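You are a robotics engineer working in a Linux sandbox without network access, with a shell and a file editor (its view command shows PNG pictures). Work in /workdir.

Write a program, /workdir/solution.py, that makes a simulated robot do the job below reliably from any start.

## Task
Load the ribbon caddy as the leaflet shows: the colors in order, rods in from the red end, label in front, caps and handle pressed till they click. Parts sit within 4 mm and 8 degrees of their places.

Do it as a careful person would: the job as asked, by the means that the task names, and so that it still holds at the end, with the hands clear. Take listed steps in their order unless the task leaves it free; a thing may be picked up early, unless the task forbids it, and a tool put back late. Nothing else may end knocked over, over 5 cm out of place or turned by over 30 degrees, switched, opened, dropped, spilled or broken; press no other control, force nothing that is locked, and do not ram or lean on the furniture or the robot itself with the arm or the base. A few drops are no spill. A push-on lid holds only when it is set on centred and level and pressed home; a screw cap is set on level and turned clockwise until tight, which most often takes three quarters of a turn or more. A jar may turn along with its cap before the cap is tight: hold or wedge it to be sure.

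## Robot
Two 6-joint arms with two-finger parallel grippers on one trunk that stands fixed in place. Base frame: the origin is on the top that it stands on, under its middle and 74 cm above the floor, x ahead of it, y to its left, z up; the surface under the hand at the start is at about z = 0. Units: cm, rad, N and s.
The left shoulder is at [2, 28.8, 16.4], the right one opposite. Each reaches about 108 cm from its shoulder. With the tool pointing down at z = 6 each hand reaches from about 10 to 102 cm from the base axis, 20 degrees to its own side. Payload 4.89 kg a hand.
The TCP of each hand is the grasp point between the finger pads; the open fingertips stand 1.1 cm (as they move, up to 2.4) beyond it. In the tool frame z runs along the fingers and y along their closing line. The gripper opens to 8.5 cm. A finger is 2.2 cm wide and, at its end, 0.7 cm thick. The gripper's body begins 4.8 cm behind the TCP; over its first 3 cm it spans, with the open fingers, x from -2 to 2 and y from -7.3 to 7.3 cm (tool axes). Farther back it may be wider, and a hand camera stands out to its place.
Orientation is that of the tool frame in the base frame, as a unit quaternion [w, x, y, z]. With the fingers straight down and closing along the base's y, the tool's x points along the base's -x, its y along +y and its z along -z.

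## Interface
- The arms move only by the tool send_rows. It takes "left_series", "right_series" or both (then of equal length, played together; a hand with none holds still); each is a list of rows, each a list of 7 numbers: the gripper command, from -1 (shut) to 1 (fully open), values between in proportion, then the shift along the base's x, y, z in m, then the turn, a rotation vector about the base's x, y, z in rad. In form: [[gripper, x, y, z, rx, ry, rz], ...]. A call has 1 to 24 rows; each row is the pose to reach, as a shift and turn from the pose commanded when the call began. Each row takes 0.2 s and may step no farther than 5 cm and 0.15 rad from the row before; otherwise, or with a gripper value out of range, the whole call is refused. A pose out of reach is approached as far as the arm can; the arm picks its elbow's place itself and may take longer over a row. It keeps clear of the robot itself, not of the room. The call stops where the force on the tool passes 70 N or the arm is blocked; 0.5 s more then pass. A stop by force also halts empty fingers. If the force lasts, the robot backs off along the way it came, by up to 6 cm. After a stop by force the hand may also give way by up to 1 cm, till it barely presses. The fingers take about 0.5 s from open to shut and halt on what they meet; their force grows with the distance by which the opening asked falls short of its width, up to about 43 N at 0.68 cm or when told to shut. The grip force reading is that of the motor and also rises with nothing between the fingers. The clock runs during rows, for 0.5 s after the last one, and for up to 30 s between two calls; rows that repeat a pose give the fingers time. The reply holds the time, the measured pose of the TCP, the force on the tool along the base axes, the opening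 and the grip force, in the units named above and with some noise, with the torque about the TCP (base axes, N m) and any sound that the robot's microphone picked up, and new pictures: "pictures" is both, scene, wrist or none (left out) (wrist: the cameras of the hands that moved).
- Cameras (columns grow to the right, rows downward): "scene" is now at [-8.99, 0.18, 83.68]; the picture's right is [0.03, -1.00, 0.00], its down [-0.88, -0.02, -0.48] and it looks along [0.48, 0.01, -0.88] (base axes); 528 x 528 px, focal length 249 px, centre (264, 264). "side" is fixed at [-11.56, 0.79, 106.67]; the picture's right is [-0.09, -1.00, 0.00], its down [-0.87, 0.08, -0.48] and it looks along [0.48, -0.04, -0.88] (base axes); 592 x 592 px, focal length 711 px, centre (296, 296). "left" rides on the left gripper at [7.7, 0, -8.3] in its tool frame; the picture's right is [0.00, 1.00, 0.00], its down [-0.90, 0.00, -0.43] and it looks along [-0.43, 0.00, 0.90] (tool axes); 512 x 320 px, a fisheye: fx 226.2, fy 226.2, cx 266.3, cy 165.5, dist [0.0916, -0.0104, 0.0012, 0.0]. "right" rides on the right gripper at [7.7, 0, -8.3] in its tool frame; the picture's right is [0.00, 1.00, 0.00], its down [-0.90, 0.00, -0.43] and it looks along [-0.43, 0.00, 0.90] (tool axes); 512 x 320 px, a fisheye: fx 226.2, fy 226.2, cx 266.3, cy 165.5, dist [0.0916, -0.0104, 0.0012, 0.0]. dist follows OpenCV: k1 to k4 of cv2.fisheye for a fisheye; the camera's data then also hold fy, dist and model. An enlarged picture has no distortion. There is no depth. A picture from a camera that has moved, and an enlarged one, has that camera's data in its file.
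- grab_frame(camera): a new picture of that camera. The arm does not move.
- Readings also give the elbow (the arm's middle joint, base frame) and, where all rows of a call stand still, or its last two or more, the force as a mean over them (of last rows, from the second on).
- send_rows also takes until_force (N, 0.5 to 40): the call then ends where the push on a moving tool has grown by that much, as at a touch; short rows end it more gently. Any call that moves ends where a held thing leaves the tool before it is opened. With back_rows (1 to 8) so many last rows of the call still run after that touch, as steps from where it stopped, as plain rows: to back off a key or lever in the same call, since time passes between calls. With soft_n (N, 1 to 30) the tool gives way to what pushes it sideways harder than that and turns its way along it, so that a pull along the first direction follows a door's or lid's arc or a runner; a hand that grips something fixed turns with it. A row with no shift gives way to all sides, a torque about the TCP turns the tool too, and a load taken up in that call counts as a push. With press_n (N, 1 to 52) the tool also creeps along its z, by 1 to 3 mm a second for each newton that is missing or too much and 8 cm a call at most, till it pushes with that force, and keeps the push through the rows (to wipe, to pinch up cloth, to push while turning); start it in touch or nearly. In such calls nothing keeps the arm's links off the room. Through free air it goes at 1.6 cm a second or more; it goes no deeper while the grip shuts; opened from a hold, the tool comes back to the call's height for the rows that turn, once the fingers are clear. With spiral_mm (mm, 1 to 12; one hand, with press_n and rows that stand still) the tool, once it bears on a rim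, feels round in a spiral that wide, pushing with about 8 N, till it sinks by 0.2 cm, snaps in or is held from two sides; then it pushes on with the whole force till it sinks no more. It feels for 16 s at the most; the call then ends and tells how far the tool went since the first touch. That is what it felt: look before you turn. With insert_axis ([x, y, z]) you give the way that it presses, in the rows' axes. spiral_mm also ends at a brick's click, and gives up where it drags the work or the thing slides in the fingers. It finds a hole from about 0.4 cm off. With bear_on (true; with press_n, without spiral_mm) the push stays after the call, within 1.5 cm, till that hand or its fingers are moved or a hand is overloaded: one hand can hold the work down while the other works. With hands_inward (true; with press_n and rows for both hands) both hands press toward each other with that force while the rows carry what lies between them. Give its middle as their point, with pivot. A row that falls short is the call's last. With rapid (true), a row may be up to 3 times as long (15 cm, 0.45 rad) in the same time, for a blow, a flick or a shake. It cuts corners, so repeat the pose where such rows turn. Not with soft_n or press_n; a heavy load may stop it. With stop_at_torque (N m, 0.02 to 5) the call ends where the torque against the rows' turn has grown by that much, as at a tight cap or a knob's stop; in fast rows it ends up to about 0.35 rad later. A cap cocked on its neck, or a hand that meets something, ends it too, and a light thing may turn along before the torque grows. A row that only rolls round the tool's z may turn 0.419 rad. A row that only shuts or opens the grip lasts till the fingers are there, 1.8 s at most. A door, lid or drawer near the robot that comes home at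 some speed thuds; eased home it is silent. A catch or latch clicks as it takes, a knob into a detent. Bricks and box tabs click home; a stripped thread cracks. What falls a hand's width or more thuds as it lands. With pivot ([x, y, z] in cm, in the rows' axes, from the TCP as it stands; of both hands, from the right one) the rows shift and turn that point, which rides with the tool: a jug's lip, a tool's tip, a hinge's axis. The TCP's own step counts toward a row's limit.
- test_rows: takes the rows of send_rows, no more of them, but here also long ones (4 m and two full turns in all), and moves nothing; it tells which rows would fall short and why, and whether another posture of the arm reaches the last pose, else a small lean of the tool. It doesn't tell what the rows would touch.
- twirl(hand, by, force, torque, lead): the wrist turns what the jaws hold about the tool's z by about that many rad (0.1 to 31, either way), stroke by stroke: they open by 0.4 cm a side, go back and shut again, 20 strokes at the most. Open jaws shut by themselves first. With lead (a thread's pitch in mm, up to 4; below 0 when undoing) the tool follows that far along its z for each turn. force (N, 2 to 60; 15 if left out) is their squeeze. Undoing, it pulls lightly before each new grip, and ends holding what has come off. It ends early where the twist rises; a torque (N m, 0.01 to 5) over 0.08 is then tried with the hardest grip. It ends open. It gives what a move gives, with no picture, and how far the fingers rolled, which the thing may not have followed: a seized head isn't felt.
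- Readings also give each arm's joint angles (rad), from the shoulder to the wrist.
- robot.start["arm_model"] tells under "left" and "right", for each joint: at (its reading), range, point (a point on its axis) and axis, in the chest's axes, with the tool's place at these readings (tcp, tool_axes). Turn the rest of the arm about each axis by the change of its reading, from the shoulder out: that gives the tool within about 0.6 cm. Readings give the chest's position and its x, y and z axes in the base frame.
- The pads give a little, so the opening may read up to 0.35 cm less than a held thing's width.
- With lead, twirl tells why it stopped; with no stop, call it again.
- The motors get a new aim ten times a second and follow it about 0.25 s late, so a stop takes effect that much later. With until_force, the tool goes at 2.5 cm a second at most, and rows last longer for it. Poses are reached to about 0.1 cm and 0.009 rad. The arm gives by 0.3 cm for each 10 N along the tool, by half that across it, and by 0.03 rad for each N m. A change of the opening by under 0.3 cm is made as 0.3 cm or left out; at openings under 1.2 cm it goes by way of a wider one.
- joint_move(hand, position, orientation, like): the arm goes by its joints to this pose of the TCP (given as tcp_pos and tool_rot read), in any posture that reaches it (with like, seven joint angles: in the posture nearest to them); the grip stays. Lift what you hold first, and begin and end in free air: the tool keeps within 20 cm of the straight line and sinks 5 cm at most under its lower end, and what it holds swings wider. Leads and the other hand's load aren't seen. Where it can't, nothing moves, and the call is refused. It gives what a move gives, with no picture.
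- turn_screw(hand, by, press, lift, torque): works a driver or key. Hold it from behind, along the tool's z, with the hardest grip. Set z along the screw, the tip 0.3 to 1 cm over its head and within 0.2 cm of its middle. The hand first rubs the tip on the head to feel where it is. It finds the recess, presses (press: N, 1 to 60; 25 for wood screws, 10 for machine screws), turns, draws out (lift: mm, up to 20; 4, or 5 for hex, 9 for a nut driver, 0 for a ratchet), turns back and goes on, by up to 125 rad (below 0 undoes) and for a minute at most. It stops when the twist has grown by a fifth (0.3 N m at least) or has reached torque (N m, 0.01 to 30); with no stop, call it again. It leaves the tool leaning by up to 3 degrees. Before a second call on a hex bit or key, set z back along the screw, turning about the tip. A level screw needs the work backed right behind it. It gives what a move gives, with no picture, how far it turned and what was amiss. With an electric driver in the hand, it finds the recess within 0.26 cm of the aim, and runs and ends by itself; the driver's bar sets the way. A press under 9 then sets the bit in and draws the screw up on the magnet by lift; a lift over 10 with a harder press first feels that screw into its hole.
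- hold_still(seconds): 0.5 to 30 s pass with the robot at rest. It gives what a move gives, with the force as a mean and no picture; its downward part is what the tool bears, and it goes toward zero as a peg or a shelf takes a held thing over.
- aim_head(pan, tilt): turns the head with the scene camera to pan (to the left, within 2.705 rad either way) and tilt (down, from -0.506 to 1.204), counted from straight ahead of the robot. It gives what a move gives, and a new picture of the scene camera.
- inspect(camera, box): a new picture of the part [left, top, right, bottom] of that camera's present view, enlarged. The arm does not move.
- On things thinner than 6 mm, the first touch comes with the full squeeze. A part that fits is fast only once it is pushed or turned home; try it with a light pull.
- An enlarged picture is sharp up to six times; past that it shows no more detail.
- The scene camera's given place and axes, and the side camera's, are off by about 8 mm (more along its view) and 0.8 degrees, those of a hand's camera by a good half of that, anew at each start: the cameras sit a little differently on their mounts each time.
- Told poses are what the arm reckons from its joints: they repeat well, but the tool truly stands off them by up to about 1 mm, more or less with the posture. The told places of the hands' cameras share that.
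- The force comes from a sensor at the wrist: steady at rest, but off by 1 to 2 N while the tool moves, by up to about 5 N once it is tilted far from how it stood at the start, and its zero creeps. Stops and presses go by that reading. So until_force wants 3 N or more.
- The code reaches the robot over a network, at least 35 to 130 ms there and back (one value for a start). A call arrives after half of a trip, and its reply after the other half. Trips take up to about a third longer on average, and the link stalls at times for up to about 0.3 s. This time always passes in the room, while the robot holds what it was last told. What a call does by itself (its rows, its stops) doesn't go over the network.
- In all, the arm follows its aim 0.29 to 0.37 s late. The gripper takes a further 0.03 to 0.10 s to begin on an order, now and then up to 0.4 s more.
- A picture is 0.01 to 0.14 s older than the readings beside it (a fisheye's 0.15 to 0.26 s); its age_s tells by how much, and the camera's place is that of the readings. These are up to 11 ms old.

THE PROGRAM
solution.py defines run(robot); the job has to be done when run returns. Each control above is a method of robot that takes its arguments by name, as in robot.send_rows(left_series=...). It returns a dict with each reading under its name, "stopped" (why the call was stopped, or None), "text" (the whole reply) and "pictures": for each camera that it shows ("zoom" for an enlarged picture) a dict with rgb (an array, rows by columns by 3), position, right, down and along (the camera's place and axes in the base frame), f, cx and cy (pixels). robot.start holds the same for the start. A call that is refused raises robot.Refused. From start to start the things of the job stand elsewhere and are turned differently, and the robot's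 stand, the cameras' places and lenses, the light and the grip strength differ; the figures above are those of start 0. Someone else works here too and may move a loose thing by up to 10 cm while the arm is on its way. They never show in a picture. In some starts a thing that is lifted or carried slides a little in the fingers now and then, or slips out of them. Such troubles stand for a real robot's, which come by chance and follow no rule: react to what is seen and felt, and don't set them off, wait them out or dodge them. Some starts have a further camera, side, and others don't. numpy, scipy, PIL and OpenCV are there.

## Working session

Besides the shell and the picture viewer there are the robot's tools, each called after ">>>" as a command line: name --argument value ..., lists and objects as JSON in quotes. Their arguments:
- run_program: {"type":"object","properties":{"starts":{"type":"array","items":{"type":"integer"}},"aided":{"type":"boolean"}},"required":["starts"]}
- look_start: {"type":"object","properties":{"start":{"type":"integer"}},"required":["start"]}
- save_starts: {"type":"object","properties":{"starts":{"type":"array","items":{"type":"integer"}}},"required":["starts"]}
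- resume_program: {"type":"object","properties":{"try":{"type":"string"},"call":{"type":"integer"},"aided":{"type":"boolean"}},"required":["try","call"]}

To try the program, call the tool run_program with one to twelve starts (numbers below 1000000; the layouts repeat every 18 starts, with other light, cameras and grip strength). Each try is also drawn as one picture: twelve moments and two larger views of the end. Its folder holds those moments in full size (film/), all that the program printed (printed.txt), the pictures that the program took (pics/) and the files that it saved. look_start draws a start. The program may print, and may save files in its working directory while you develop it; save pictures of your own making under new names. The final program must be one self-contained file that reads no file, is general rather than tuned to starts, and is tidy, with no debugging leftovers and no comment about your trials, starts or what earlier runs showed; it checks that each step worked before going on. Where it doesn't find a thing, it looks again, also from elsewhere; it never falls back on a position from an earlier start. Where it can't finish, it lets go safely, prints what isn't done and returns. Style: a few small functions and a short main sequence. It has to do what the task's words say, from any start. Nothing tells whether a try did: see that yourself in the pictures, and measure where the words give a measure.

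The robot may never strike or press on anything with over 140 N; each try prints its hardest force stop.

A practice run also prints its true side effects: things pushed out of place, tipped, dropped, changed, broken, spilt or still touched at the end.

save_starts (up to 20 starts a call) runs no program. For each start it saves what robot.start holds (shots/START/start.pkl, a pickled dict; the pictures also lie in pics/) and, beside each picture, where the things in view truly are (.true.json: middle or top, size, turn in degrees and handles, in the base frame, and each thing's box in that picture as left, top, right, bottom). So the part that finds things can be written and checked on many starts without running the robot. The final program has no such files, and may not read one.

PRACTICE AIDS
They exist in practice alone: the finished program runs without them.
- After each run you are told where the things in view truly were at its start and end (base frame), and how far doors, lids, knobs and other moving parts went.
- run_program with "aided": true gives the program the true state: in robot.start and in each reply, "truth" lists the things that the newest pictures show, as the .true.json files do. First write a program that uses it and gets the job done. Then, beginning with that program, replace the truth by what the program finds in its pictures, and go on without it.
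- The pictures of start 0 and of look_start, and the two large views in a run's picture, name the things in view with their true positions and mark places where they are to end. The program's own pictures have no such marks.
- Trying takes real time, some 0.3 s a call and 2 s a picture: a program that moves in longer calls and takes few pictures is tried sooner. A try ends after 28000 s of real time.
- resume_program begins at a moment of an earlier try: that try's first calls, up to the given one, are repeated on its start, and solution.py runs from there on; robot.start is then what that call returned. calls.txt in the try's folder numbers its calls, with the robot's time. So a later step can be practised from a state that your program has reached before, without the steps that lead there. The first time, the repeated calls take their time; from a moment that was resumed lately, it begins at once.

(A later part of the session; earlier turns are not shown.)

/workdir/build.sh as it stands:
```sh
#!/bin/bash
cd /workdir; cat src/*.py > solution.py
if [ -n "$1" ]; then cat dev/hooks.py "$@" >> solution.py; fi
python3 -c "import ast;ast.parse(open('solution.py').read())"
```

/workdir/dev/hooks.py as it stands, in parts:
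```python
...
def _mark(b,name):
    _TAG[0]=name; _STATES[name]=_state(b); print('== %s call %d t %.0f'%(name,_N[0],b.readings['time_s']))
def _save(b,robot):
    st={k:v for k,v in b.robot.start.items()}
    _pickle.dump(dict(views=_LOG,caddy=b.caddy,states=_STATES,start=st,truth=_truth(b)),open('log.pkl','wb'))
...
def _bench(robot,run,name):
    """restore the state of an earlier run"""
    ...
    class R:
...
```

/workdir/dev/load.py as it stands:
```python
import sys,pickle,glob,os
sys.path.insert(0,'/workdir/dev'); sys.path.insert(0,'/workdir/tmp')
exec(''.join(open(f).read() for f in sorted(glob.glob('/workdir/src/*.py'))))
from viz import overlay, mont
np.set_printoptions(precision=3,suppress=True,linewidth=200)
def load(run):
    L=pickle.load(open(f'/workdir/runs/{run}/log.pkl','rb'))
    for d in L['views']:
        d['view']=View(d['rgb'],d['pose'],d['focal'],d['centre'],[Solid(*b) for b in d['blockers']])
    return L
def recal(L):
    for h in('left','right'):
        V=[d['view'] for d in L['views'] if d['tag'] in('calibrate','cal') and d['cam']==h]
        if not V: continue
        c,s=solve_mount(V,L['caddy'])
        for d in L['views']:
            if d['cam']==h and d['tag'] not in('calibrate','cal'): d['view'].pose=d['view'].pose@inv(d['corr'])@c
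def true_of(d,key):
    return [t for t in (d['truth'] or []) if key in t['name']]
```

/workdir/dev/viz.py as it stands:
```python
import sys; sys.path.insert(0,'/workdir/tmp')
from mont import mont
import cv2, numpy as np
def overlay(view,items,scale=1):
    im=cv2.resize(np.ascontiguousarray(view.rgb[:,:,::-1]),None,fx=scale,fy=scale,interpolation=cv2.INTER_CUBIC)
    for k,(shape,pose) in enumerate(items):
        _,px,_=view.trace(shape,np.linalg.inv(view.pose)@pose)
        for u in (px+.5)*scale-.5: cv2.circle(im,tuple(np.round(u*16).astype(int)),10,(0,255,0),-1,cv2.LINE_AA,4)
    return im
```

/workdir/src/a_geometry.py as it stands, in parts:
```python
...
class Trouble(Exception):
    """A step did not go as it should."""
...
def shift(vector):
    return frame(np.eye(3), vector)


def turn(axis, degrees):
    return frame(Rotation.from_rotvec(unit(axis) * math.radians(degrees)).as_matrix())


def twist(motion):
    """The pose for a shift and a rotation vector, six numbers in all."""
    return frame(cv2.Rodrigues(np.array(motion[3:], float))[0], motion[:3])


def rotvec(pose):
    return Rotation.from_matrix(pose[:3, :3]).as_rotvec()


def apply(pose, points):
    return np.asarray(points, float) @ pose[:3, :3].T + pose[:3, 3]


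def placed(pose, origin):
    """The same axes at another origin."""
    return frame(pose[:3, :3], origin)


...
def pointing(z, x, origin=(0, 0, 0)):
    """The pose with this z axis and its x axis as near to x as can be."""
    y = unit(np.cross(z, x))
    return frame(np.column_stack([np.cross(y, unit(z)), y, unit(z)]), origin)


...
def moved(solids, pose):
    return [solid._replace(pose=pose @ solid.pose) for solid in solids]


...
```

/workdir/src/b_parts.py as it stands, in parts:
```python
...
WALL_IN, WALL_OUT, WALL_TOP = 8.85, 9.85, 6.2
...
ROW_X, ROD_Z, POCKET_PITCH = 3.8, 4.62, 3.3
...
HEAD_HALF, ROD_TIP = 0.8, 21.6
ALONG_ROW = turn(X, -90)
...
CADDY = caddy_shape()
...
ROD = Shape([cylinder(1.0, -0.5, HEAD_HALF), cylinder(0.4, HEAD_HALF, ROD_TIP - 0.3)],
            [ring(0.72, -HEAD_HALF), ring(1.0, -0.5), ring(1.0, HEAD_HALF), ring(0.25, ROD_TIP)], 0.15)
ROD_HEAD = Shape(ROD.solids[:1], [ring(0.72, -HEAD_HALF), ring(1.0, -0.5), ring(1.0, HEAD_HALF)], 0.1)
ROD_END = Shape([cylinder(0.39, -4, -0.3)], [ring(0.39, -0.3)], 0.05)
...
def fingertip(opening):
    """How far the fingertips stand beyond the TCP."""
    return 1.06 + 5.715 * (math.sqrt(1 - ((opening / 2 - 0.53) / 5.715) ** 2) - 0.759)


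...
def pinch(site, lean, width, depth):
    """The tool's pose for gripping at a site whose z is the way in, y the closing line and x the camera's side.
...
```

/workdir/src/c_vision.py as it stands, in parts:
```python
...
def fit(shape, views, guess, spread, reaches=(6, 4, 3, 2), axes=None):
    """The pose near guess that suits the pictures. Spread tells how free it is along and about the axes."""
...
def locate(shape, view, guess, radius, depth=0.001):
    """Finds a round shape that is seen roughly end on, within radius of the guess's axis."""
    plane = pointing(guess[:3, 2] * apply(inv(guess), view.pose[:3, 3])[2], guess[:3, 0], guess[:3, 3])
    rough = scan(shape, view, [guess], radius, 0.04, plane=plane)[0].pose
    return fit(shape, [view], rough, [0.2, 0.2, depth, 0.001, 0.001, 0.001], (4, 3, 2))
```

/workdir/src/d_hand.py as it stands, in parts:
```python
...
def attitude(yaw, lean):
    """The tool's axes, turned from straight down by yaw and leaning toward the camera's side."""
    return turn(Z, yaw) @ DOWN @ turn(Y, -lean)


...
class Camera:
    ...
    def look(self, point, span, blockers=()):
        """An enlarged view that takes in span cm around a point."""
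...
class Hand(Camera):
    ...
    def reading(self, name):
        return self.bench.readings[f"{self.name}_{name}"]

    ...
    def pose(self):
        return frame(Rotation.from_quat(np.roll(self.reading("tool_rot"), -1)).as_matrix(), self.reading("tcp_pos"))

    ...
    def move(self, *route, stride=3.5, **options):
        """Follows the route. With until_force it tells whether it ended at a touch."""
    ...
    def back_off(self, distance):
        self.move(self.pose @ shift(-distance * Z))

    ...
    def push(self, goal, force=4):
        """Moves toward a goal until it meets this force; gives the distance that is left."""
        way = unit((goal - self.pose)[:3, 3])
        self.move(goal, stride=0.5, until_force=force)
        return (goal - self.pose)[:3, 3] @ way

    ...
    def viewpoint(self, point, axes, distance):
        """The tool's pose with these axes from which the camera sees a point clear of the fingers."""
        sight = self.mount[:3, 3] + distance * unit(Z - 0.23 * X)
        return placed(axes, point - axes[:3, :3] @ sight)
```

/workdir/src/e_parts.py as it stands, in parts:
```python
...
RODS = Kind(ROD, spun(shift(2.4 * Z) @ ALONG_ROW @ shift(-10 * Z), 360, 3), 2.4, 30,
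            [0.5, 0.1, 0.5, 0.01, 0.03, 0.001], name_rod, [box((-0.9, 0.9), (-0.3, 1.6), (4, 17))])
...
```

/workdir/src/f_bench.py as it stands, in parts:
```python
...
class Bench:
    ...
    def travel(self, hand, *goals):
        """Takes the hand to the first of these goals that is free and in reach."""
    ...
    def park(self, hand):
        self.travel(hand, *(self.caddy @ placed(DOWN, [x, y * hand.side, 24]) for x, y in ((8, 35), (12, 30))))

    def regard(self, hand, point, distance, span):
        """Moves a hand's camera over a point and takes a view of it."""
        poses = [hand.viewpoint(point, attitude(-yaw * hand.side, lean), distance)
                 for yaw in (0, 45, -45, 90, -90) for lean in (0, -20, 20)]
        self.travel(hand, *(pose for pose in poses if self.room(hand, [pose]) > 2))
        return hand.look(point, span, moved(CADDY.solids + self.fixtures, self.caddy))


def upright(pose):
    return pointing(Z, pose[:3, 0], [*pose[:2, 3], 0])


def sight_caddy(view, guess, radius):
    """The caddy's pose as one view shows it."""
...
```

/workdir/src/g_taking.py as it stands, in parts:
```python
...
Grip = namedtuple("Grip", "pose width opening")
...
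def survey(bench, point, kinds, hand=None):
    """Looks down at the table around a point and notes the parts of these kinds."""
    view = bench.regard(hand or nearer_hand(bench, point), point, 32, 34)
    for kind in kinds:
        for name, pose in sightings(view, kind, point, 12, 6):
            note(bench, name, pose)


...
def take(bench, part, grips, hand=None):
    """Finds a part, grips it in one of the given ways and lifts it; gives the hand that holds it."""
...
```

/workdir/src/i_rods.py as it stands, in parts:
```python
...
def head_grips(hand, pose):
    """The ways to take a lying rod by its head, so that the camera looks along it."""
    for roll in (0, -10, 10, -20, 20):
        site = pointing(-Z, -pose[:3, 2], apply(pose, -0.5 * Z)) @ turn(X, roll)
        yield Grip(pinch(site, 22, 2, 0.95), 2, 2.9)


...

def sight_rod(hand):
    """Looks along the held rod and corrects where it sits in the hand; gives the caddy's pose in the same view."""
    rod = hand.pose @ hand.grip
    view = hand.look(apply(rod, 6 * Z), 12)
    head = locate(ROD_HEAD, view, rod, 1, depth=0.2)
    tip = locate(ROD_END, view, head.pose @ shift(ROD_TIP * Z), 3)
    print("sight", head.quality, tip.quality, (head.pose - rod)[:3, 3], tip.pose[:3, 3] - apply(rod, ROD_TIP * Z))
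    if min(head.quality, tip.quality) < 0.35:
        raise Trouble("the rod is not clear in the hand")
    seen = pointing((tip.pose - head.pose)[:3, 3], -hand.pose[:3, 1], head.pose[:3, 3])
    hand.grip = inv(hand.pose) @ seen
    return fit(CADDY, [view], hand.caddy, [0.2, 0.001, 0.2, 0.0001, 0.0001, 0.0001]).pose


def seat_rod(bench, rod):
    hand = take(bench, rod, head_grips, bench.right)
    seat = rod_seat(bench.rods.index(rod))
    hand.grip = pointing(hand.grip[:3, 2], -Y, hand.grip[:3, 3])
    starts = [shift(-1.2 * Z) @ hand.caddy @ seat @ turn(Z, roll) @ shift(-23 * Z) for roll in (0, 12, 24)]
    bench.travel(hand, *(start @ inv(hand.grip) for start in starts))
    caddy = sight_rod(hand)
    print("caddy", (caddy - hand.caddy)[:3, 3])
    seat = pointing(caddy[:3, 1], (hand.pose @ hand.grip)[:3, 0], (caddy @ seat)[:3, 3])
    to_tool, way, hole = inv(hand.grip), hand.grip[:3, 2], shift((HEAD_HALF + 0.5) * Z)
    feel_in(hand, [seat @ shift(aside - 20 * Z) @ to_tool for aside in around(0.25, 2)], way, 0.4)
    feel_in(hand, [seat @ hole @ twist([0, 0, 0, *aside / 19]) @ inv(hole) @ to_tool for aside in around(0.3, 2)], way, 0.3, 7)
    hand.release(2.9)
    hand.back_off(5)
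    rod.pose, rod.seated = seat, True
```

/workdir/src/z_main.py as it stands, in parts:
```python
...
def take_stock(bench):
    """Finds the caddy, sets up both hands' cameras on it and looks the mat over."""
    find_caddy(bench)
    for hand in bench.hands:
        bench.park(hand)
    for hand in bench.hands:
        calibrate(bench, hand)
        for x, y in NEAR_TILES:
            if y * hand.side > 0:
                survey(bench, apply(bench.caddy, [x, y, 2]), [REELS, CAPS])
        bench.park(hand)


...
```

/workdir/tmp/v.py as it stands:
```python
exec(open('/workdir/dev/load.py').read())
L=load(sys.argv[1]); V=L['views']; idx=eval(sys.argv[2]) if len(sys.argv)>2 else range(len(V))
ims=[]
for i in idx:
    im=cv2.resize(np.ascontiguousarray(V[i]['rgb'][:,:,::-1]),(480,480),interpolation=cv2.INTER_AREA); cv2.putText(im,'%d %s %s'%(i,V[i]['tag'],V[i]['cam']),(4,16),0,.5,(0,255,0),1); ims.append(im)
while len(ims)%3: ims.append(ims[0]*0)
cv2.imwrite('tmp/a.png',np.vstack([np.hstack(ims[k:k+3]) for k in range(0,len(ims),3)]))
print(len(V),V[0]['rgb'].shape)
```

View /workdir/runs/015_start0/film.png

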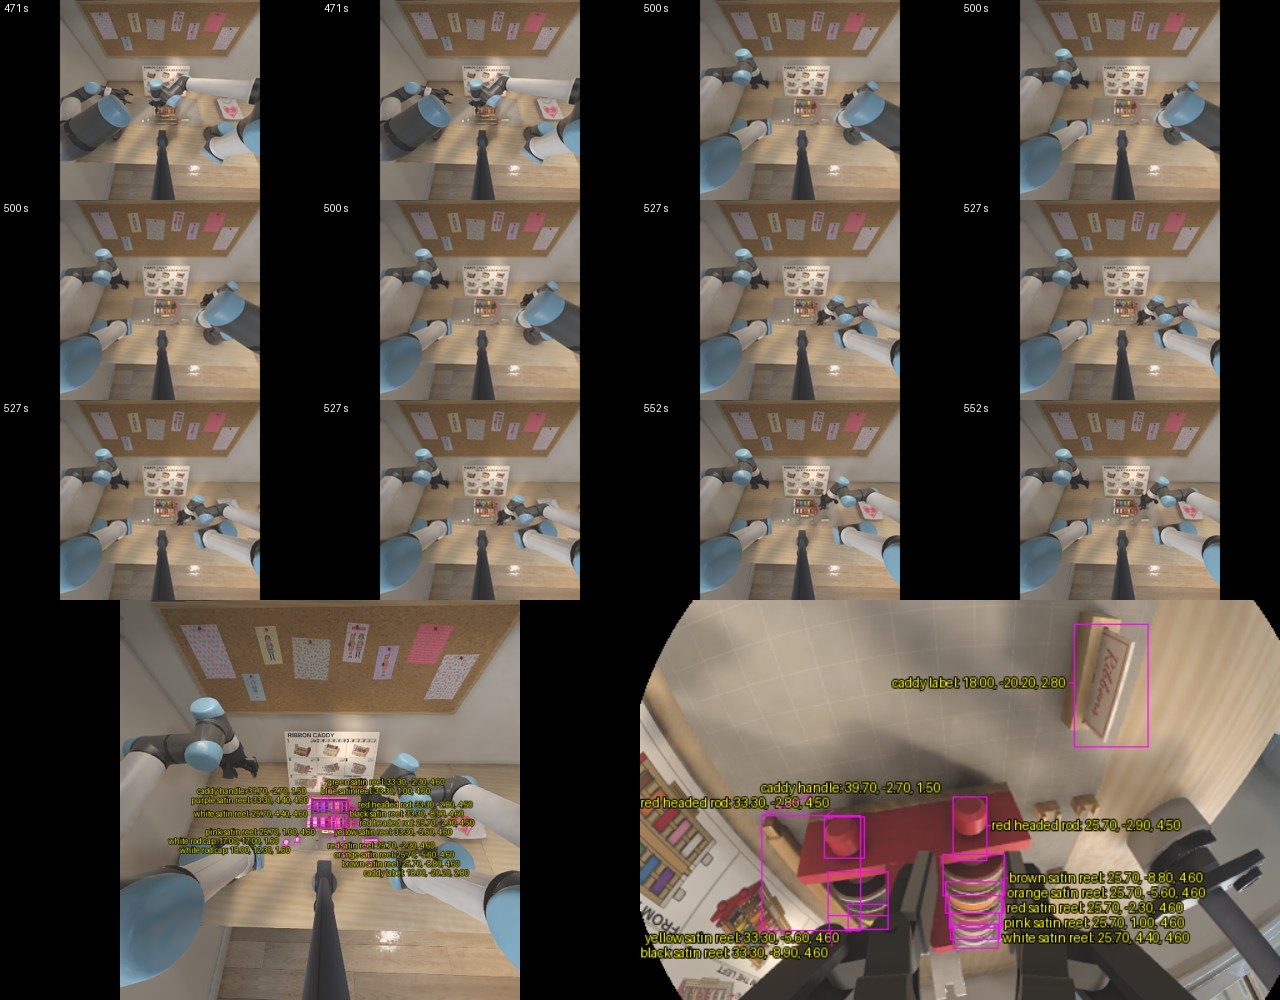

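```bash
cd /workdir && cat > dev/peek.py <<'E'
def run(robot):
    b=_bench(robot,'015_start0','caps')
    try:
        _mark(b,'peek')
        for h,views in ((b.right,(([0,-10.3,4.6],90,-14,20,13),([3.8,-10.3,4.6],0,-14,15,6))),(b.left,(([0,10.3,4.6],-90,-14,20,13),([3.8,10.3,4.6],-90,45,14,5),([-11.4,15,1.6],-90,45,14,5),([0,0,4.6],0,-14,28,28)))):
          for pt,yaw,lean,dist,span in views:
            p=apply(h.caddy,pt)
            try: b.travel(h,h.viewpoint(p,attitude(yaw,lean),dist)); h.look(p,span)
            except Trouble as e: print(pt,yaw,e)
          b.park(h)
    finally: _save(b,robot)
E
./build.sh dev/peek.py
```

```text
(no output)
```

>>> resume_program --try "015_start0" --call 399 --aided true

```text
start 0: the program ran to its end; ended at 573 s after 16 calls; force stops 0; side effects: none; picture: runs/016_start0/film.png
truly, at the start (base frame, cm): purple satin reel middle [28.0, -19.7, 1.7], turned -90.0 degrees; blue satin reel middle [29.0, 15.3, 1.7], turned 73.0 degrees; green satin reel middle [30.9, -34.4, 1.7], turned 121.0 degrees; yellow satin reel middle [37.0, 13.8, 1.7], turned -90.0 degrees; black satin reel middle [39.3, -22.6, 1.7], turned 45.0 degrees; white satin reel middle [14.7, 28.5, 1.7], turned 116.0 degrees; pink satin reel middle [40.7, -31.3, 1.7], turned -138.0 degrees; red satin reel middle [36.6, 30.7, 1.4], turned -134.0 degrees; orange satin reel middle [25.4, -26.2, 1.7], turned -87.0 degrees; brown satin reel middle [43.3, 22.6, 1.4], turned -171.0 degrees; red headed rod middle [18.6, -2.9, 2.4], turned -180.0 degrees; red headed rod middle [15.0, -2.9, 2.4], turned -180.0 degrees; caddy label middle [18.0, -20.2, 2.8], turned -90.0 degrees; white rod cap middle [18.0, 12.3, 1.6], turned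 -90.0 degrees; white rod cap middle [17.0, 17.0, 1.6], turned 149.0 degrees; caddy handle middle [39.7, -2.7, 1.5], turned -90.0 degrees
truly, at the end (base frame, cm): purple satin reel middle [33.3, 4.4, 4.6], turned 0.0 degrees; blue satin reel middle [33.3, 1.0, 4.6], turned 0.0 degrees; green satin reel middle [33.3, -2.3, 4.6], turned 180.0 degrees; yellow satin reel middle [33.3, -5.6, 4.6], turned 180.0 degrees; black satin reel middle [33.3, -8.9, 4.6], turned 0.0 degrees; white satin reel middle [25.7, 4.4, 4.6], turned 0.0 degrees; pink satin reel middle [25.7, 1.0, 4.6], turned 180.0 degrees; red satin reel middle [25.7, -2.3, 4.6], turned 180.0 degrees; orange satin reel middle [25.7, -5.6, 4.6], turned 0.0 degrees; brown satin reel middle [25.7, -8.8, 4.6], turned 180.0 degrees; red headed rod middle [33.3, -2.8, 4.5], turned 180.0 degrees; red headed rod middle [25.7, -2.9, 4.5], turned -180.0 degrees; caddy label middle [18.0, -20.2, 2.8], turned -90.0 degrees; white rod cap middle [18.0, 12.3, 1.6], turned -90.0 degrees; white rod cap middle [17.0, 17.0, 1.6], turned 149.0 degrees; caddy handle middle [39.7, -2.7, 1.5], turned -90.0 degrees
== peek call 399 t 552
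[3.8, 10.3, 4.6] -90 the left hand finds no free way
[-11.4, 15, 1.6] -90 the left hand finds no free way
```

```bash
cd /workdir && python3 tmp/v.py 016_start0
```

```text
4 (512, 512, 3)
```

View /workdir/tmp/a.png

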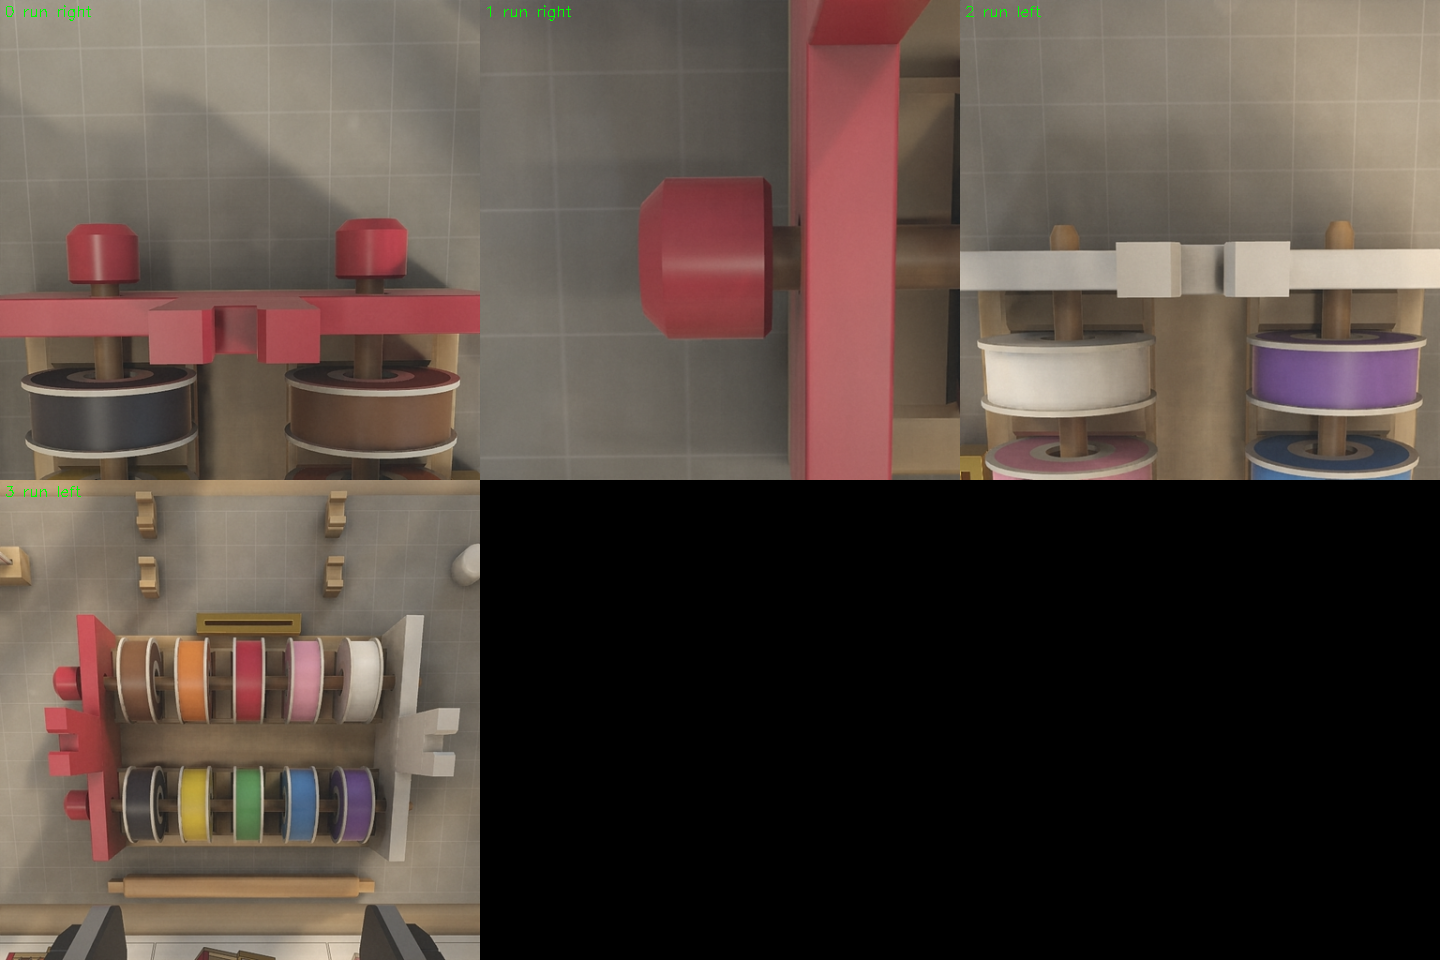

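```bash
cd /workdir && python3 - <<'E'
p='src/i_rods.py'; s=open(p).read()
s=s.replace("apply(pose, -0.5 * Z)","apply(pose, -Z)")
s=s.replace('''def sight_rod(hand):''','''def brace(bench, hand, row, y, opening):
    """Sets the fingers' ends against one end of the caddy, to take a push that comes from the other end."""
    corner = hand.caddy @ shift([row, y * hand.side, ROD_Z])
    poses = [corner @ turn(Y, roll) @ attitude(-90 * hand.side, 30) @ shift([1.1, 0, -fingertip(opening)])
             for roll in (0, 12)]
    away = shift(2.5 * hand.side * hand.caddy[:3, 1])
    hand.width = opening
    hand.push(inv(away) @ bench.travel(hand, *(away @ pose for pose in poses)), 3)


def sight_rod(hand):''')
s=s.replace('''    caddy = sight_rod(hand)
''','''    brace(bench, bench.left, seat[0, 3], WALL_OUT + 0.05, 3)
    caddy = sight_rod(hand)
''')
s=s.replace('''    hand.back_off(5)
''','''    for hand in bench.hands:
        hand.back_off(5)
''')
open(p,'w').write(s)
p='src/f_bench.py'; s=open(p).read()
s+='''

def relocate(bench, hand):
    """Finds the caddy again, since it slides when it is pushed; gives the view of it."""
    view = bench.regard(hand, apply(bench.caddy, 4 * Z), 28, 30, [])
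    seen = fit(CADDY, [view], hand.caddy, [0.5, 0.5, 0.001, 0.0001, 0.0001, 0.03], (10, 6, 4, 3, 2))
    if seen.quality < 0.45:
        seen = sight_caddy(view, hand.caddy, 12)
        seen = fit(CADDY, [view], placed(upright(seen.pose), [*seen.pose[:2, 3], hand.caddy[2, 3]]),
                   [0.5, 0.5, 0.001, 0.0001, 0.0001, 0.03])
    print("relocate", seen.quality, (seen.pose - hand.caddy)[:3, 3], rotvec(seen.pose @ inv(hand.caddy)))
    if seen.quality < 0.45:
        raise Trouble("the caddy is not clear")
    motion = seen.pose @ inv(hand.caddy)
    for owner in (bench, *bench.hands):
        owner.caddy = motion @ owner.caddy
    for part in bench.parts:
        if part.seated:
            part.pose = motion @ part.pose
    return view
'''
s=s.replace("def regard(self, hand, point, distance, span):","def regard(self, hand, point, distance, span, blockers):")
s=s.replace("return hand.look(point, span, moved(CADDY.solids + self.fixtures, self.caddy))","return hand.look(point, span, blockers)")
open(p,'w').write(s)
p='src/g_taking.py'; s=open(p).read()
s=s.replace("point, 32, 34)","point, 32, 34,\n                        moved(CADDY.solids + bench.fixtures, bench.caddy))")
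open(p,'w').write(s)
E
cat > src/j_caps.py <<'E'


# ---------------------------------------------------------------- caps

def cap_grips(hand, pose):
    """The ways to take a standing cap aslant, so that a quarter turn of the hand lays it level."""
    for yaw in sorted(range(-135, 136, 15), key=lambda yaw: abs(yaw - 30)):
        site = placed(attitude(-yaw * hand.side, 0), pose[:3, 3])
        yield Grip(pinch(site, -50, 2, 0.5), 2, 3.2)
E
cat > dev/cap1.py <<'E'
def run(robot):
    b=_bench(robot,'011_start0','rods')
    try:
        _mark(b,'rod')
        survey(b,apply(b.caddy,[-12.6,0,2]),[RODS]); b.rods.sort(key=lambda r:-r.pose[0,3]); b.parts[10:12]=b.rods
        for r in b.rods: _mark(b,'rod%d'%b.rods.index(r)); seat_rod(b,r)
        relocate(b,b.left)
        _mark(b,'caps')
        h=take(b,b.caps[0],cap_grips,b.left); print(h.grip,h.reading('opening'))
        h.grip=pointing(h.grip[:3,2],Y,h.grip[:3,3])
        seat=shift([ROW_X,WALL_OUT+.8,ROD_Z])@ALONG_ROW
        brace(b,b.right,ROW_X,WALL_OUT+1.65,0)
        g=b.travel(h,shift(2.3*Z)@h.caddy@seat@shift(2.5*Z)@inv(h.grip)); print(g)
        h.look(apply(h.caddy@seat,[0,-1,1.5]),6)
        _mark(b,'cap0')
    finally: _save(b,robot)
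E
./build.sh dev/cap1.py
```

```text
(no output)
```

>>> resume_program --try "011_start0" --call 353 --aided true

```text
start 0: the program crashed; ended at 560 s after 89 calls; force stops 0; side effects: rc caddy is still touched; rc rod0 is still touched; picture: runs/017_start0/film.png
truly, at the start (base frame, cm): purple satin reel middle [28.0, -19.7, 1.7], turned -90.0 degrees; blue satin reel middle [29.0, 15.3, 1.7], turned 73.0 degrees; green satin reel middle [30.9, -34.4, 1.7], turned 121.0 degrees; yellow satin reel middle [37.0, 13.8, 1.7], turned -90.0 degrees; black satin reel middle [39.3, -22.6, 1.7], turned 45.0 degrees; white satin reel middle [14.7, 28.5, 1.7], turned 116.0 degrees; pink satin reel middle [40.7, -31.3, 1.7], turned -138.0 degrees; red satin reel middle [36.6, 30.7, 1.4], turned -134.0 degrees; orange satin reel middle [25.4, -26.2, 1.7], turned -87.0 degrees; brown satin reel middle [43.3, 22.6, 1.4], turned -171.0 degrees; red headed rod middle [18.6, -2.9, 2.4], turned -180.0 degrees; red headed rod middle [15.0, -2.9, 2.4], turned -180.0 degrees; caddy label middle [18.0, -20.2, 2.8], turned -90.0 degrees; white rod cap middle [18.0, 12.3, 1.6], turned -90.0 degrees; white rod cap middle [17.0, 17.0, 1.6], turned 149.0 degrees; caddy handle middle [39.7, -2.7, 1.5], turned -90.0 degrees
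truly, at the end (base frame, cm): purple satin reel middle [33.4, 4.6, 4.6], turned 0.0 degrees; blue satin reel middle [33.4, 1.3, 4.6], turned 0.0 degrees; green satin reel middle [33.4, -2.1, 4.6], turned 180.0 degrees; yellow satin reel middle [33.4, -5.4, 4.6], turned 180.0 degrees; black satin reel middle [33.4, -8.7, 4.6], turned 0.0 degrees; white satin reel middle [25.8, 4.5, 4.6], turned 0.0 degrees; pink satin reel middle [25.8, 1.2, 4.6], turned 180.0 degrees; red satin reel middle [25.8, -2.1, 4.6], turned 180.0 degrees; orange satin reel middle [25.8, -5.4, 4.6], turned 0.0 degrees; brown satin reel middle [25.8, -8.7, 4.6], turned 180.0 degrees; red headed rod middle [33.3, -4.5, 4.5], turned 177.0 degrees; red headed rod middle [15.0, -2.9, 2.4], turned -180.0 degrees; caddy label middle [18.0, -20.2, 2.8], turned -90.0 degrees; white rod cap middle [18.0, 12.3, 1.6], turned -90.0 degrees; white rod cap middle [17.0, 17.0, 1.6], turned 149.0 degrees; caddy handle middle [39.7, -2.7, 1.5], turned -90.0 degrees
== rod call 353 t 471
== rod0 call 356 t 473
  [392] push right left 0.17 F [-1.9  2.4 -0.2]
  [400] push left left 0.01 F [-0.2  1.   2.6]
sight 0.5975831649389534 0.835384093361346 [-0.03 -0.01  0.07] [ 0.11 -0.01  0.08]
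caddy [ 0.05  0.   -0.04]
  [403] push right left -0.04 F [-2.4  0.2 -0.4]
  [406] push right left 2.19 F [-2.9  1.2 -0.6]
  [408] push right left 2.16 F [-3.   1.9 -3.7]
  [410] push right left 2.12 F [-3.4  0.9 -2.6]
  [412] push right left 2.16 F [-2.4  1.1 -1. ]
  [414] push right left 2.10 F [-2.8  0.5 -1. ]
  [416] push right left 2.03 F [-2.9  1.3 -0.9]
  [418] push right left 2.04 F [-3.1  0.7 -3.1]
  [420] push right left 2.04 F [-2.8  1.5 -3.1]
  [422] push right left 2.01 F [-2.5  1.1 -3. ]
  [424] push right left 1.92 F [-2.7  0.4 -2.3]
  [426] push right left 1.98 F [-3.3  0.8 -0.3]
  [428] push right left 1.86 F [-2.5  0.6  0. ]
  [430] push right left 1.79 F [-3.4  0.9 -3.2]
  [432] push right left 1.80 F [-3.4  0.4 -3.4]
  [434] push right left 1.74 F [-3.2  0.8 -3.6]
  [436] push right left 1.73 F [-3.   1.6 -1.8]
  [438] push right left 1.68 F [-2.7  1.  -0.7]
  [440] push right left 1.61 F [-2.7  1.7 -2.2]
  [442] push right left 1.57 F [-3.1  1.4 -2.3]
Traceback (most recent call last):
  File "solution.py", line 1237, in run
    for r in b.rods: _mark(b,'rod%d'%b.rods.index(r)); seat_rod(b,r)
                                                       ~~~~~~~~^^^^^
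  File "solution.py", line 1126, in seat_rod
    feel_in(hand, [seat @ hole @ twist([0, 0, 0, *aside / 19]) @ inv(hole) @ to_tool for aside in around(0.3, 2)], way, 0.3, 7)
    ~~~~~~~^^^^^^^^^^^^^^^^^^^^^^^^^^^^^^^^^^^^^^^^^^^^^^^^^^^^^^^^^^^^^^^^^^^^^^^^^^^^^^^^^^^^^^^^^^^^^^^^^^^^^^^^^^^^^^^^^^^^
  File "solution.py", line 1004, in feel_in
    raise Trouble(f"the {hand.load.name} does not go in")
<run_path>.Trouble: the rod does not go in
```

```bash
cd /workdir && cat > dev/peek.py <<'E'
def run(robot):
    b=_bench(robot,'017_start0','rod0'); _N[0]=0
    b.left.width=3; b.right.width=0
    try:
        _mark(b,'peek')
        b.left.look(apply(b.left.caddy,[3.8,9.85,4.62]),4)
        b.right.look(apply(b.right.caddy,[3.8,-9.85,4.62]),7)
        b.head.look(apply(b.right.caddy,[3.8,0,4.62]),30)
        print({k:v for k,v in b.readings.items() if 'force' in k or 'moment' in k or 'tcp' in k})
    finally: _save(b,robot)
E
./build.sh dev/peek.py; sed -n '406,407p' runs/017_start0/calls.txt; ls runs/017_start0
```

```text
406 516.6 s send_rows
407 517.9 s send_rows
calls.txt
film
film.png
log.pkl
pics
printed.txt
solution.py
```

>>> resume_program --try "017_start0" --call 406 --aided true

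```text
start 0: the program ran to its end; ended at 517 s after 3 calls; force stops 0; side effects: rc caddy is still touched; rc rod0 is still touched; picture: runs/018_start0/film.png
truly, at the start (base frame, cm): purple satin reel middle [28.0, -19.7, 1.7], turned -90.0 degrees; blue satin reel middle [29.0, 15.3, 1.7], turned 73.0 degrees; green satin reel middle [30.9, -34.4, 1.7], turned 121.0 degrees; yellow satin reel middle [37.0, 13.8, 1.7], turned -90.0 degrees; black satin reel middle [39.3, -22.6, 1.7], turned 45.0 degrees; white satin reel middle [14.7, 28.5, 1.7], turned 116.0 degrees; pink satin reel middle [40.7, -31.3, 1.7], turned -138.0 degrees; red satin reel middle [36.6, 30.7, 1.4], turned -134.0 degrees; orange satin reel middle [25.4, -26.2, 1.7], turned -87.0 degrees; brown satin reel middle [43.3, 22.6, 1.4], turned -171.0 degrees; red headed rod middle [18.6, -2.9, 2.4], turned -180.0 degrees; red headed rod middle [15.0, -2.9, 2.4], turned -180.0 degrees; caddy label middle [18.0, -20.2, 2.8], turned -90.0 degrees; white rod cap middle [18.0, 12.3, 1.6], turned -90.0 degrees; white rod cap middle [17.0, 17.0, 1.6], turned 149.0 degrees; caddy handle middle [39.7, -2.7, 1.5], turned -90.0 degrees
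truly, at the end (base frame, cm): purple satin reel middle [33.3, 4.0, 4.6], turned 0.0 degrees; blue satin reel middle [33.4, 0.7, 4.6], turned 0.0 degrees; green satin reel middle [33.4, -2.6, 4.6], turned -180.0 degrees; yellow satin reel middle [33.4, -5.9, 4.6], turned -180.0 degrees; black satin reel middle [33.4, -9.2, 4.6], turned 0.0 degrees; white satin reel middle [25.7, 4.0, 4.6], turned 0.0 degrees; pink satin reel middle [25.8, 0.7, 4.6], turned -180.0 degrees; red satin reel middle [25.8, -2.6, 4.6], turned -180.0 degrees; orange satin reel middle [25.8, -5.9, 4.6], turned 0.0 degrees; brown satin reel middle [25.8, -9.2, 4.6], turned -180.0 degrees; red headed rod middle [33.3, -5.1, 4.5], turned 179.0 degrees; red headed rod middle [15.0, -2.9, 2.4], turned -180.0 degrees; caddy label middle [18.0, -20.2, 2.8], turned -90.0 degrees; white rod cap middle [18.0, 12.3, 1.6], turned -90.0 degrees; white rod cap middle [17.0, 17.0, 1.6], turned 149.0 degrees; caddy handle middle [39.7, -2.7, 1.5], turned -90.0 degrees
== peek call 0 t 517
{'left_tcp_pos': [33.21, 9.39, 6.01], 'left_wrist_force': [0.9, 4.1, 2.2], 'left_moment': [0.26, -0.07, 0.12], 'left_finger_force': 0.0, 'right_tcp_pos': [33.33, -16.74, 6.56], 'right_wrist_force': [-2.9, 1.2, -0.6], 'right_moment': [-0.16, -0.38, -0.13], 'right_finger_force': 42.5}
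```

```bash
cd /workdir && python3 tmp/v.py 018_start0
```

```text
3 (512, 512, 3)
```

View /workdir/tmp/a.png

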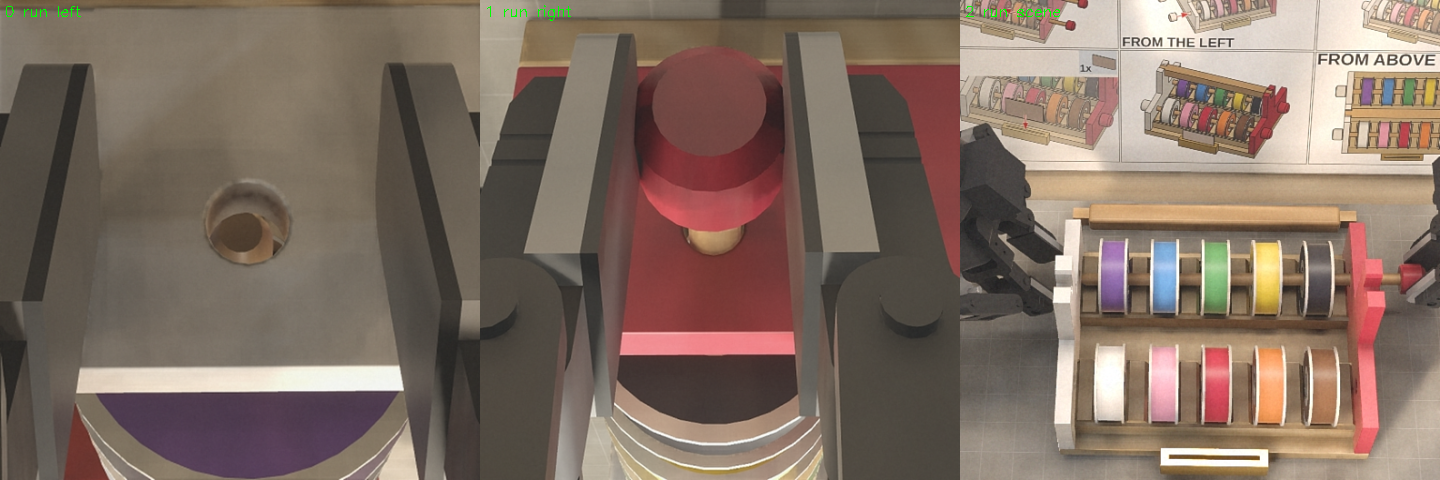

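```bash
cd /workdir && cat > dev/peek.py <<'E'
def run(robot):
    b=_bench(robot,'017_start0','rod0'); _N[0]=0
    b.left.width=3; h=b.right; h.width=0
    head=np.array([-0.56,0,2.0]); P0=h.pose
    def see(t):
        b.left.look(apply(b.left.caddy,[3.8,9.85,4.62]),3)
        print(t,'head',(apply(h.pose,head)-apply(P0,head))*10,'rot mrad',rotvec(h.pose@inv(P0))*1000,'F',h.reading('wrist_force'),b.readings['right_moment'],b.left.reading('wrist_force'))
    def pitch(a,axis=X):
        c=shift(apply(h.pose,head)); h.move(c@turn(axis,math.degrees(a))@inv(c)@h.pose)
    try:
        h.move(shift(-.3*Y)@h.pose); see('back')
        pitch(.02); see('pitch')
        pitch(.02); see('pitch')
        h.move(shift(-.1*Z)@h.pose); see('down')
        h.move(shift(-.1*Z)@h.pose); see('down')
        h.move(shift(.1*Z)@h.pose); see('up')
        h.move(shift(.1*X)@h.pose); see('x+')
        h.move(shift(-.2*X)@h.pose); see('x-')
        pitch(.02,Z); see('yaw')
    finally: _save(b,robot)
E
./build.sh dev/peek.py
```

```text
(no output)
```

>>> resume_program --try "017_start0" --call 406

```text
start 0: the program ran to its end; ended at 527 s after 18 calls; force stops 0; side effects: rc caddy is still touched; rc rod0 is still touched; picture: runs/019_start0/film.png
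truly, at the start (base frame, cm): purple satin reel middle [28.0, -19.7, 1.7], turned -90.0 degrees; blue satin reel middle [29.0, 15.3, 1.7], turned 73.0 degrees; green satin reel middle [30.9, -34.4, 1.7], turned 121.0 degrees; yellow satin reel middle [37.0, 13.8, 1.7], turned -90.0 degrees; black satin reel middle [39.3, -22.6, 1.7], turned 45.0 degrees; white satin reel middle [14.7, 28.5, 1.7], turned 116.0 degrees; pink satin reel middle [40.7, -31.3, 1.7], turned -138.0 degrees; red satin reel middle [36.6, 30.7, 1.4], turned -134.0 degrees; orange satin reel middle [25.4, -26.2, 1.7], turned -87.0 degrees; brown satin reel middle [43.3, 22.6, 1.4], turned -171.0 degrees; red headed rod middle [18.6, -2.9, 2.4], turned -180.0 degrees; red headed rod middle [15.0, -2.9, 2.4], turned -180.0 degrees; caddy label middle [18.0, -20.2, 2.8], turned -90.0 degrees; white rod cap middle [18.0, 12.3, 1.6], turned -90.0 degrees; white rod cap middle [17.0, 17.0, 1.6], turned 149.0 degrees; caddy handle middle [39.7, -2.7, 1.5], turned -90.0 degrees
truly, at the end (base frame, cm): purple satin reel middle [33.4, 3.9, 4.6], turned 0.0 degrees; blue satin reel middle [33.3, 0.6, 4.6], turned 0.0 degrees; green satin reel middle [33.3, -2.7, 4.6], turned 180.0 degrees; yellow satin reel middle [33.3, -6.0, 4.6], turned 180.0 degrees; black satin reel middle [33.3, -9.3, 4.6], turned 0.0 degrees; white satin reel middle [25.8, 3.9, 4.6], turned 0.0 degrees; pink satin reel middle [25.7, 0.6, 4.6], turned 180.0 degrees; red satin reel middle [25.7, -2.7, 4.6], turned 180.0 degrees; orange satin reel middle [25.7, -6.0, 4.6], turned 0.0 degrees; brown satin reel middle [25.7, -9.3, 4.6], turned 180.0 degrees; red headed rod middle [33.1, -5.3, 4.6], turned 180.0 degrees; red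 headed rod middle [15.0, -2.9, 2.4], turned -180.0 degrees; caddy label middle [18.0, -20.2, 2.8], turned -90.0 degrees; white rod cap middle [18.0, 12.3, 1.6], turned -90.0 degrees; white rod cap middle [17.0, 17.0, 1.6], turned 149.0 degrees; caddy handle middle [39.7, -2.7, 1.5], turned -90.0 degrees
back head [ 0.2 -2.9  0.3] rot mrad [ 0. -0. -0.] F [-2.8, 0.6, -0.5] [-0.08, -0.37, -0.13] [0.6, 3.5, 3.6]
pitch head [ 0.24 -2.99 -0.04] rot mrad [12.77 -1.08 -1.67] F [-3.0, 0.2, -2.1] [-0.15, -0.39, -0.13] [0.6, 3.4, 3.8]
pitch head [-0.05 -2.7  -0.02] rot mrad [37.15  2.89  0.5 ] F [-3.6, 1.2, -2.1] [-0.19, -0.47, -0.18] [0.7, 3.3, 3.7]
down head [-0.03 -2.77 -0.1 ] rot mrad [38.54  1.5   0.23] F [-3.2, 1.2, -0.9] [-0.14, -0.43, -0.16] [0.8, 3.0, 3.8]
down head [ 0.07 -2.77 -1.2 ] rot mrad [38.54  1.5   0.23] F [-3.4, 0.9, -0.2] [-0.11, -0.44, -0.17] [0.7, 3.1, 3.8]
up head [ 0.07 -2.77 -0.2 ] rot mrad [38.54  1.5   0.23] F [-3.1, 0.9, -0.4] [-0.12, -0.41, -0.16] [0.9, 3.0, 3.8]
x+ head [ 0.97 -2.67 -0.3 ] rot mrad [38.54  1.5   0.23] F [-3.7, 0.6, -0.7] [-0.08, -0.41, -0.15] [0.9, 3.0, 3.6]
x- head [-0.56 -2.97  0.1 ] rot mrad [38.84 -1.   -1.69] F [-1.4, 0.6, -0.2] [-0.07, -0.43, -0.24] [0.9, 2.9, 3.7]
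yaw head [-0.2  -2.95  0.12] rot mrad [40.23 -1.75  9.68] F [-0.4, 0.5, -0.4] [-0.02, -0.48, -0.32] [0.7, 2.5, 3.7]
```

```bash
cd /workdir && python3 tmp/v.py 019_start0 && python3 -c "
import cv2
i=cv2.imread('/workdir/tmp/a.png'); cv2.imwrite('/workdir/tmp/a.png',cv2.resize(i,None,fx=.6,fy=.6,interpolation=cv2.INTER_AREA))"
```

```text
9 (512, 512, 3)
```

View /workdir/tmp/a.png

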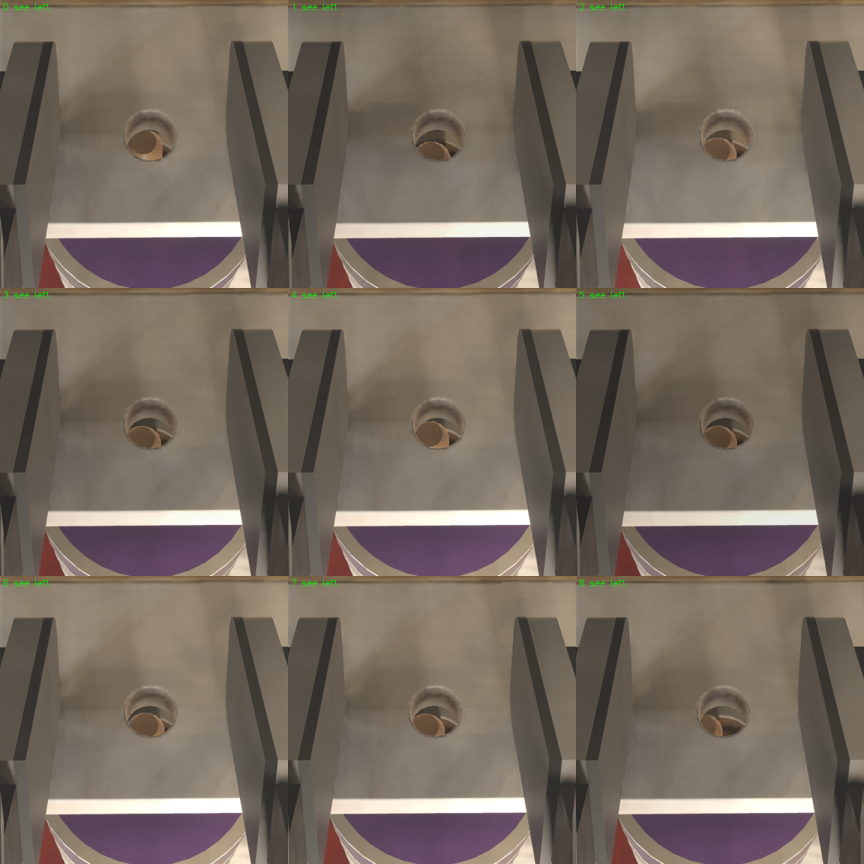

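```bash
cd /workdir && cat > tmp/t6.py <<'E'
exec(open('/workdir/dev/load.py').read())
L=load('017_start0'); d=[d for d in L['views'] if d['tag']=='sight_rod'][0]
tool=d['tools']['right']; rod=tool@d['grips']['right']; v=d['view']
head = locate(ROD_HEAD, v, rod, 1, depth=0.2); tip = locate(ROD_END, v, head.pose @ shift(ROD_TIP * Z), 3)
grip=inv(tool)@pointing((tip.pose - head.pose)[:3, 3], -tool[:3, 1], head.pose[:3, 3])
caddy=fit(CADDY, [v], d['caddy'], [0.2, 0.001, 0.2, 0.0001, 0.0001, 0.0001]).pose
print(grip[:3,3],caddy[:3,3],rotvec(caddy))
M=load('018_start0'); e=M['views'][1]; R=inv(caddy)@e['tools']['right']@grip
print('told head',R[:3,3],'red',apply(R,2.8*Z),'tip',apply(R,ROD_TIP*Z))
v=e['view']; rod=e['tools']['right']@grip
h=locate(ROD_HEAD,v,rod,1,depth=.2); c=fit(CADDY,[v],caddy,[.2,.2,.2,1e-4,1e-4,1e-4])
print(h.quality,(h.pose-rod)[:3,3],c.quality,(c.pose-caddy)[:3,3])
v0=M['views'][0]['view']; v0.blockers=[]; c0=fit(CADDY,[v0],M['views'][0]['caddy'],[.2,.2,.2,1e-4,1e-4,1e-4]); print(c0.quality,(c0.pose-M['views'][0]['caddy'])[:3,3])
cv2.imwrite('tmp/a.png',np.hstack([overlay(v,[(ROD,rod),(CADDY,caddy)],1.4),overlay(v0,[(CADDY,c0.pose)],1.4)]))
E
python3 tmp/t6.py
```

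```text
[-0.631  0.027  2.27 ] [29.454 -2.766  0.101] [-0.001  0.     0.001]
told head [  3.821 -12.551   4.578] red [ 3.818 -9.751  4.572] tip [3.801 9.048 4.532]
0.4527194677081292 [0.056 0.002 0.005] 0.4266153404305385 [ 0.061  0.227 -0.051]
0.3550816157804787 [ 0.04  -0.01   0.001]
```

View /workdir/tmp/a.png

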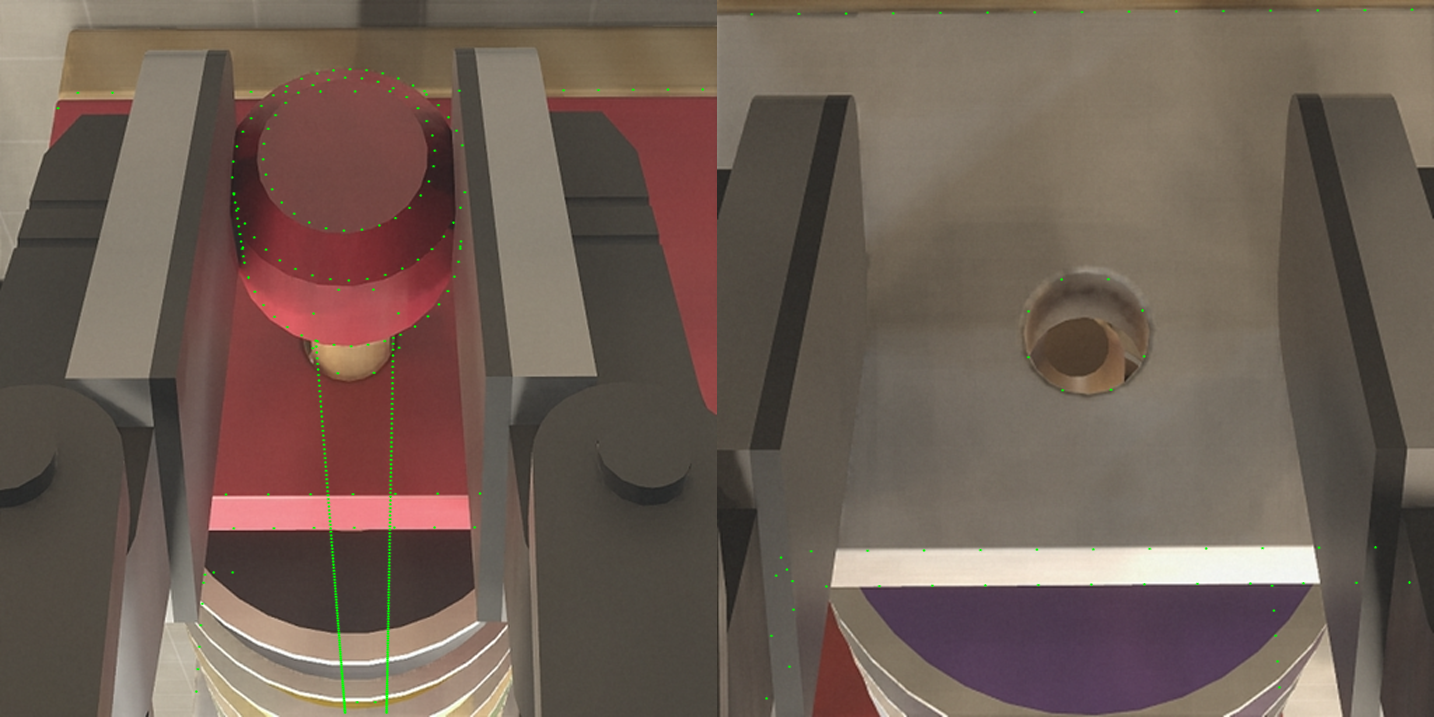

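```bash
cd /workdir && cat > dev/peek.py <<'E'
def run(robot):
    b=_bench(robot,'017_start0','rod0'); _N[0]=0
    b.left.width=3; h=b.right; h.width=0
    head=np.array([-0.631,0.027,2.27]); P0=h.pose; L0=b.left.pose
    hole=shift(apply(P0,head)+2.3*Y)
    try:
      for yaw in (0,.2,-.2):
        for p in (0,.25,.5,.75,1.0,.6,.3,0,-.25,-.5,-.75,-1.0,-.6,-.3):
            G=hole@twist([0,0,0,p/19,0,-yaw/19])@inv(hole)@P0
            h.move(shift(-.9*Y)@h.pose,shift(-.9*Y)@G)
            z0=(apply(h.pose,head)-apply(P0,head))*10
            h.move(shift(.9*Y)@G,stride=.25,until_force=5)
            d=(apply(h.pose,head)-apply(P0,head))*10
            print(yaw,p,'back',z0,'head',d,'rot',rotvec(h.pose@inv(P0))*19,'L',(b.left.pose-L0)[1,3].round(2),'IN' if d[1]>6.5 else '')
        break
    finally: _save(b,robot)
E
./build.sh dev/peek.py
```

```text
(no output)
```

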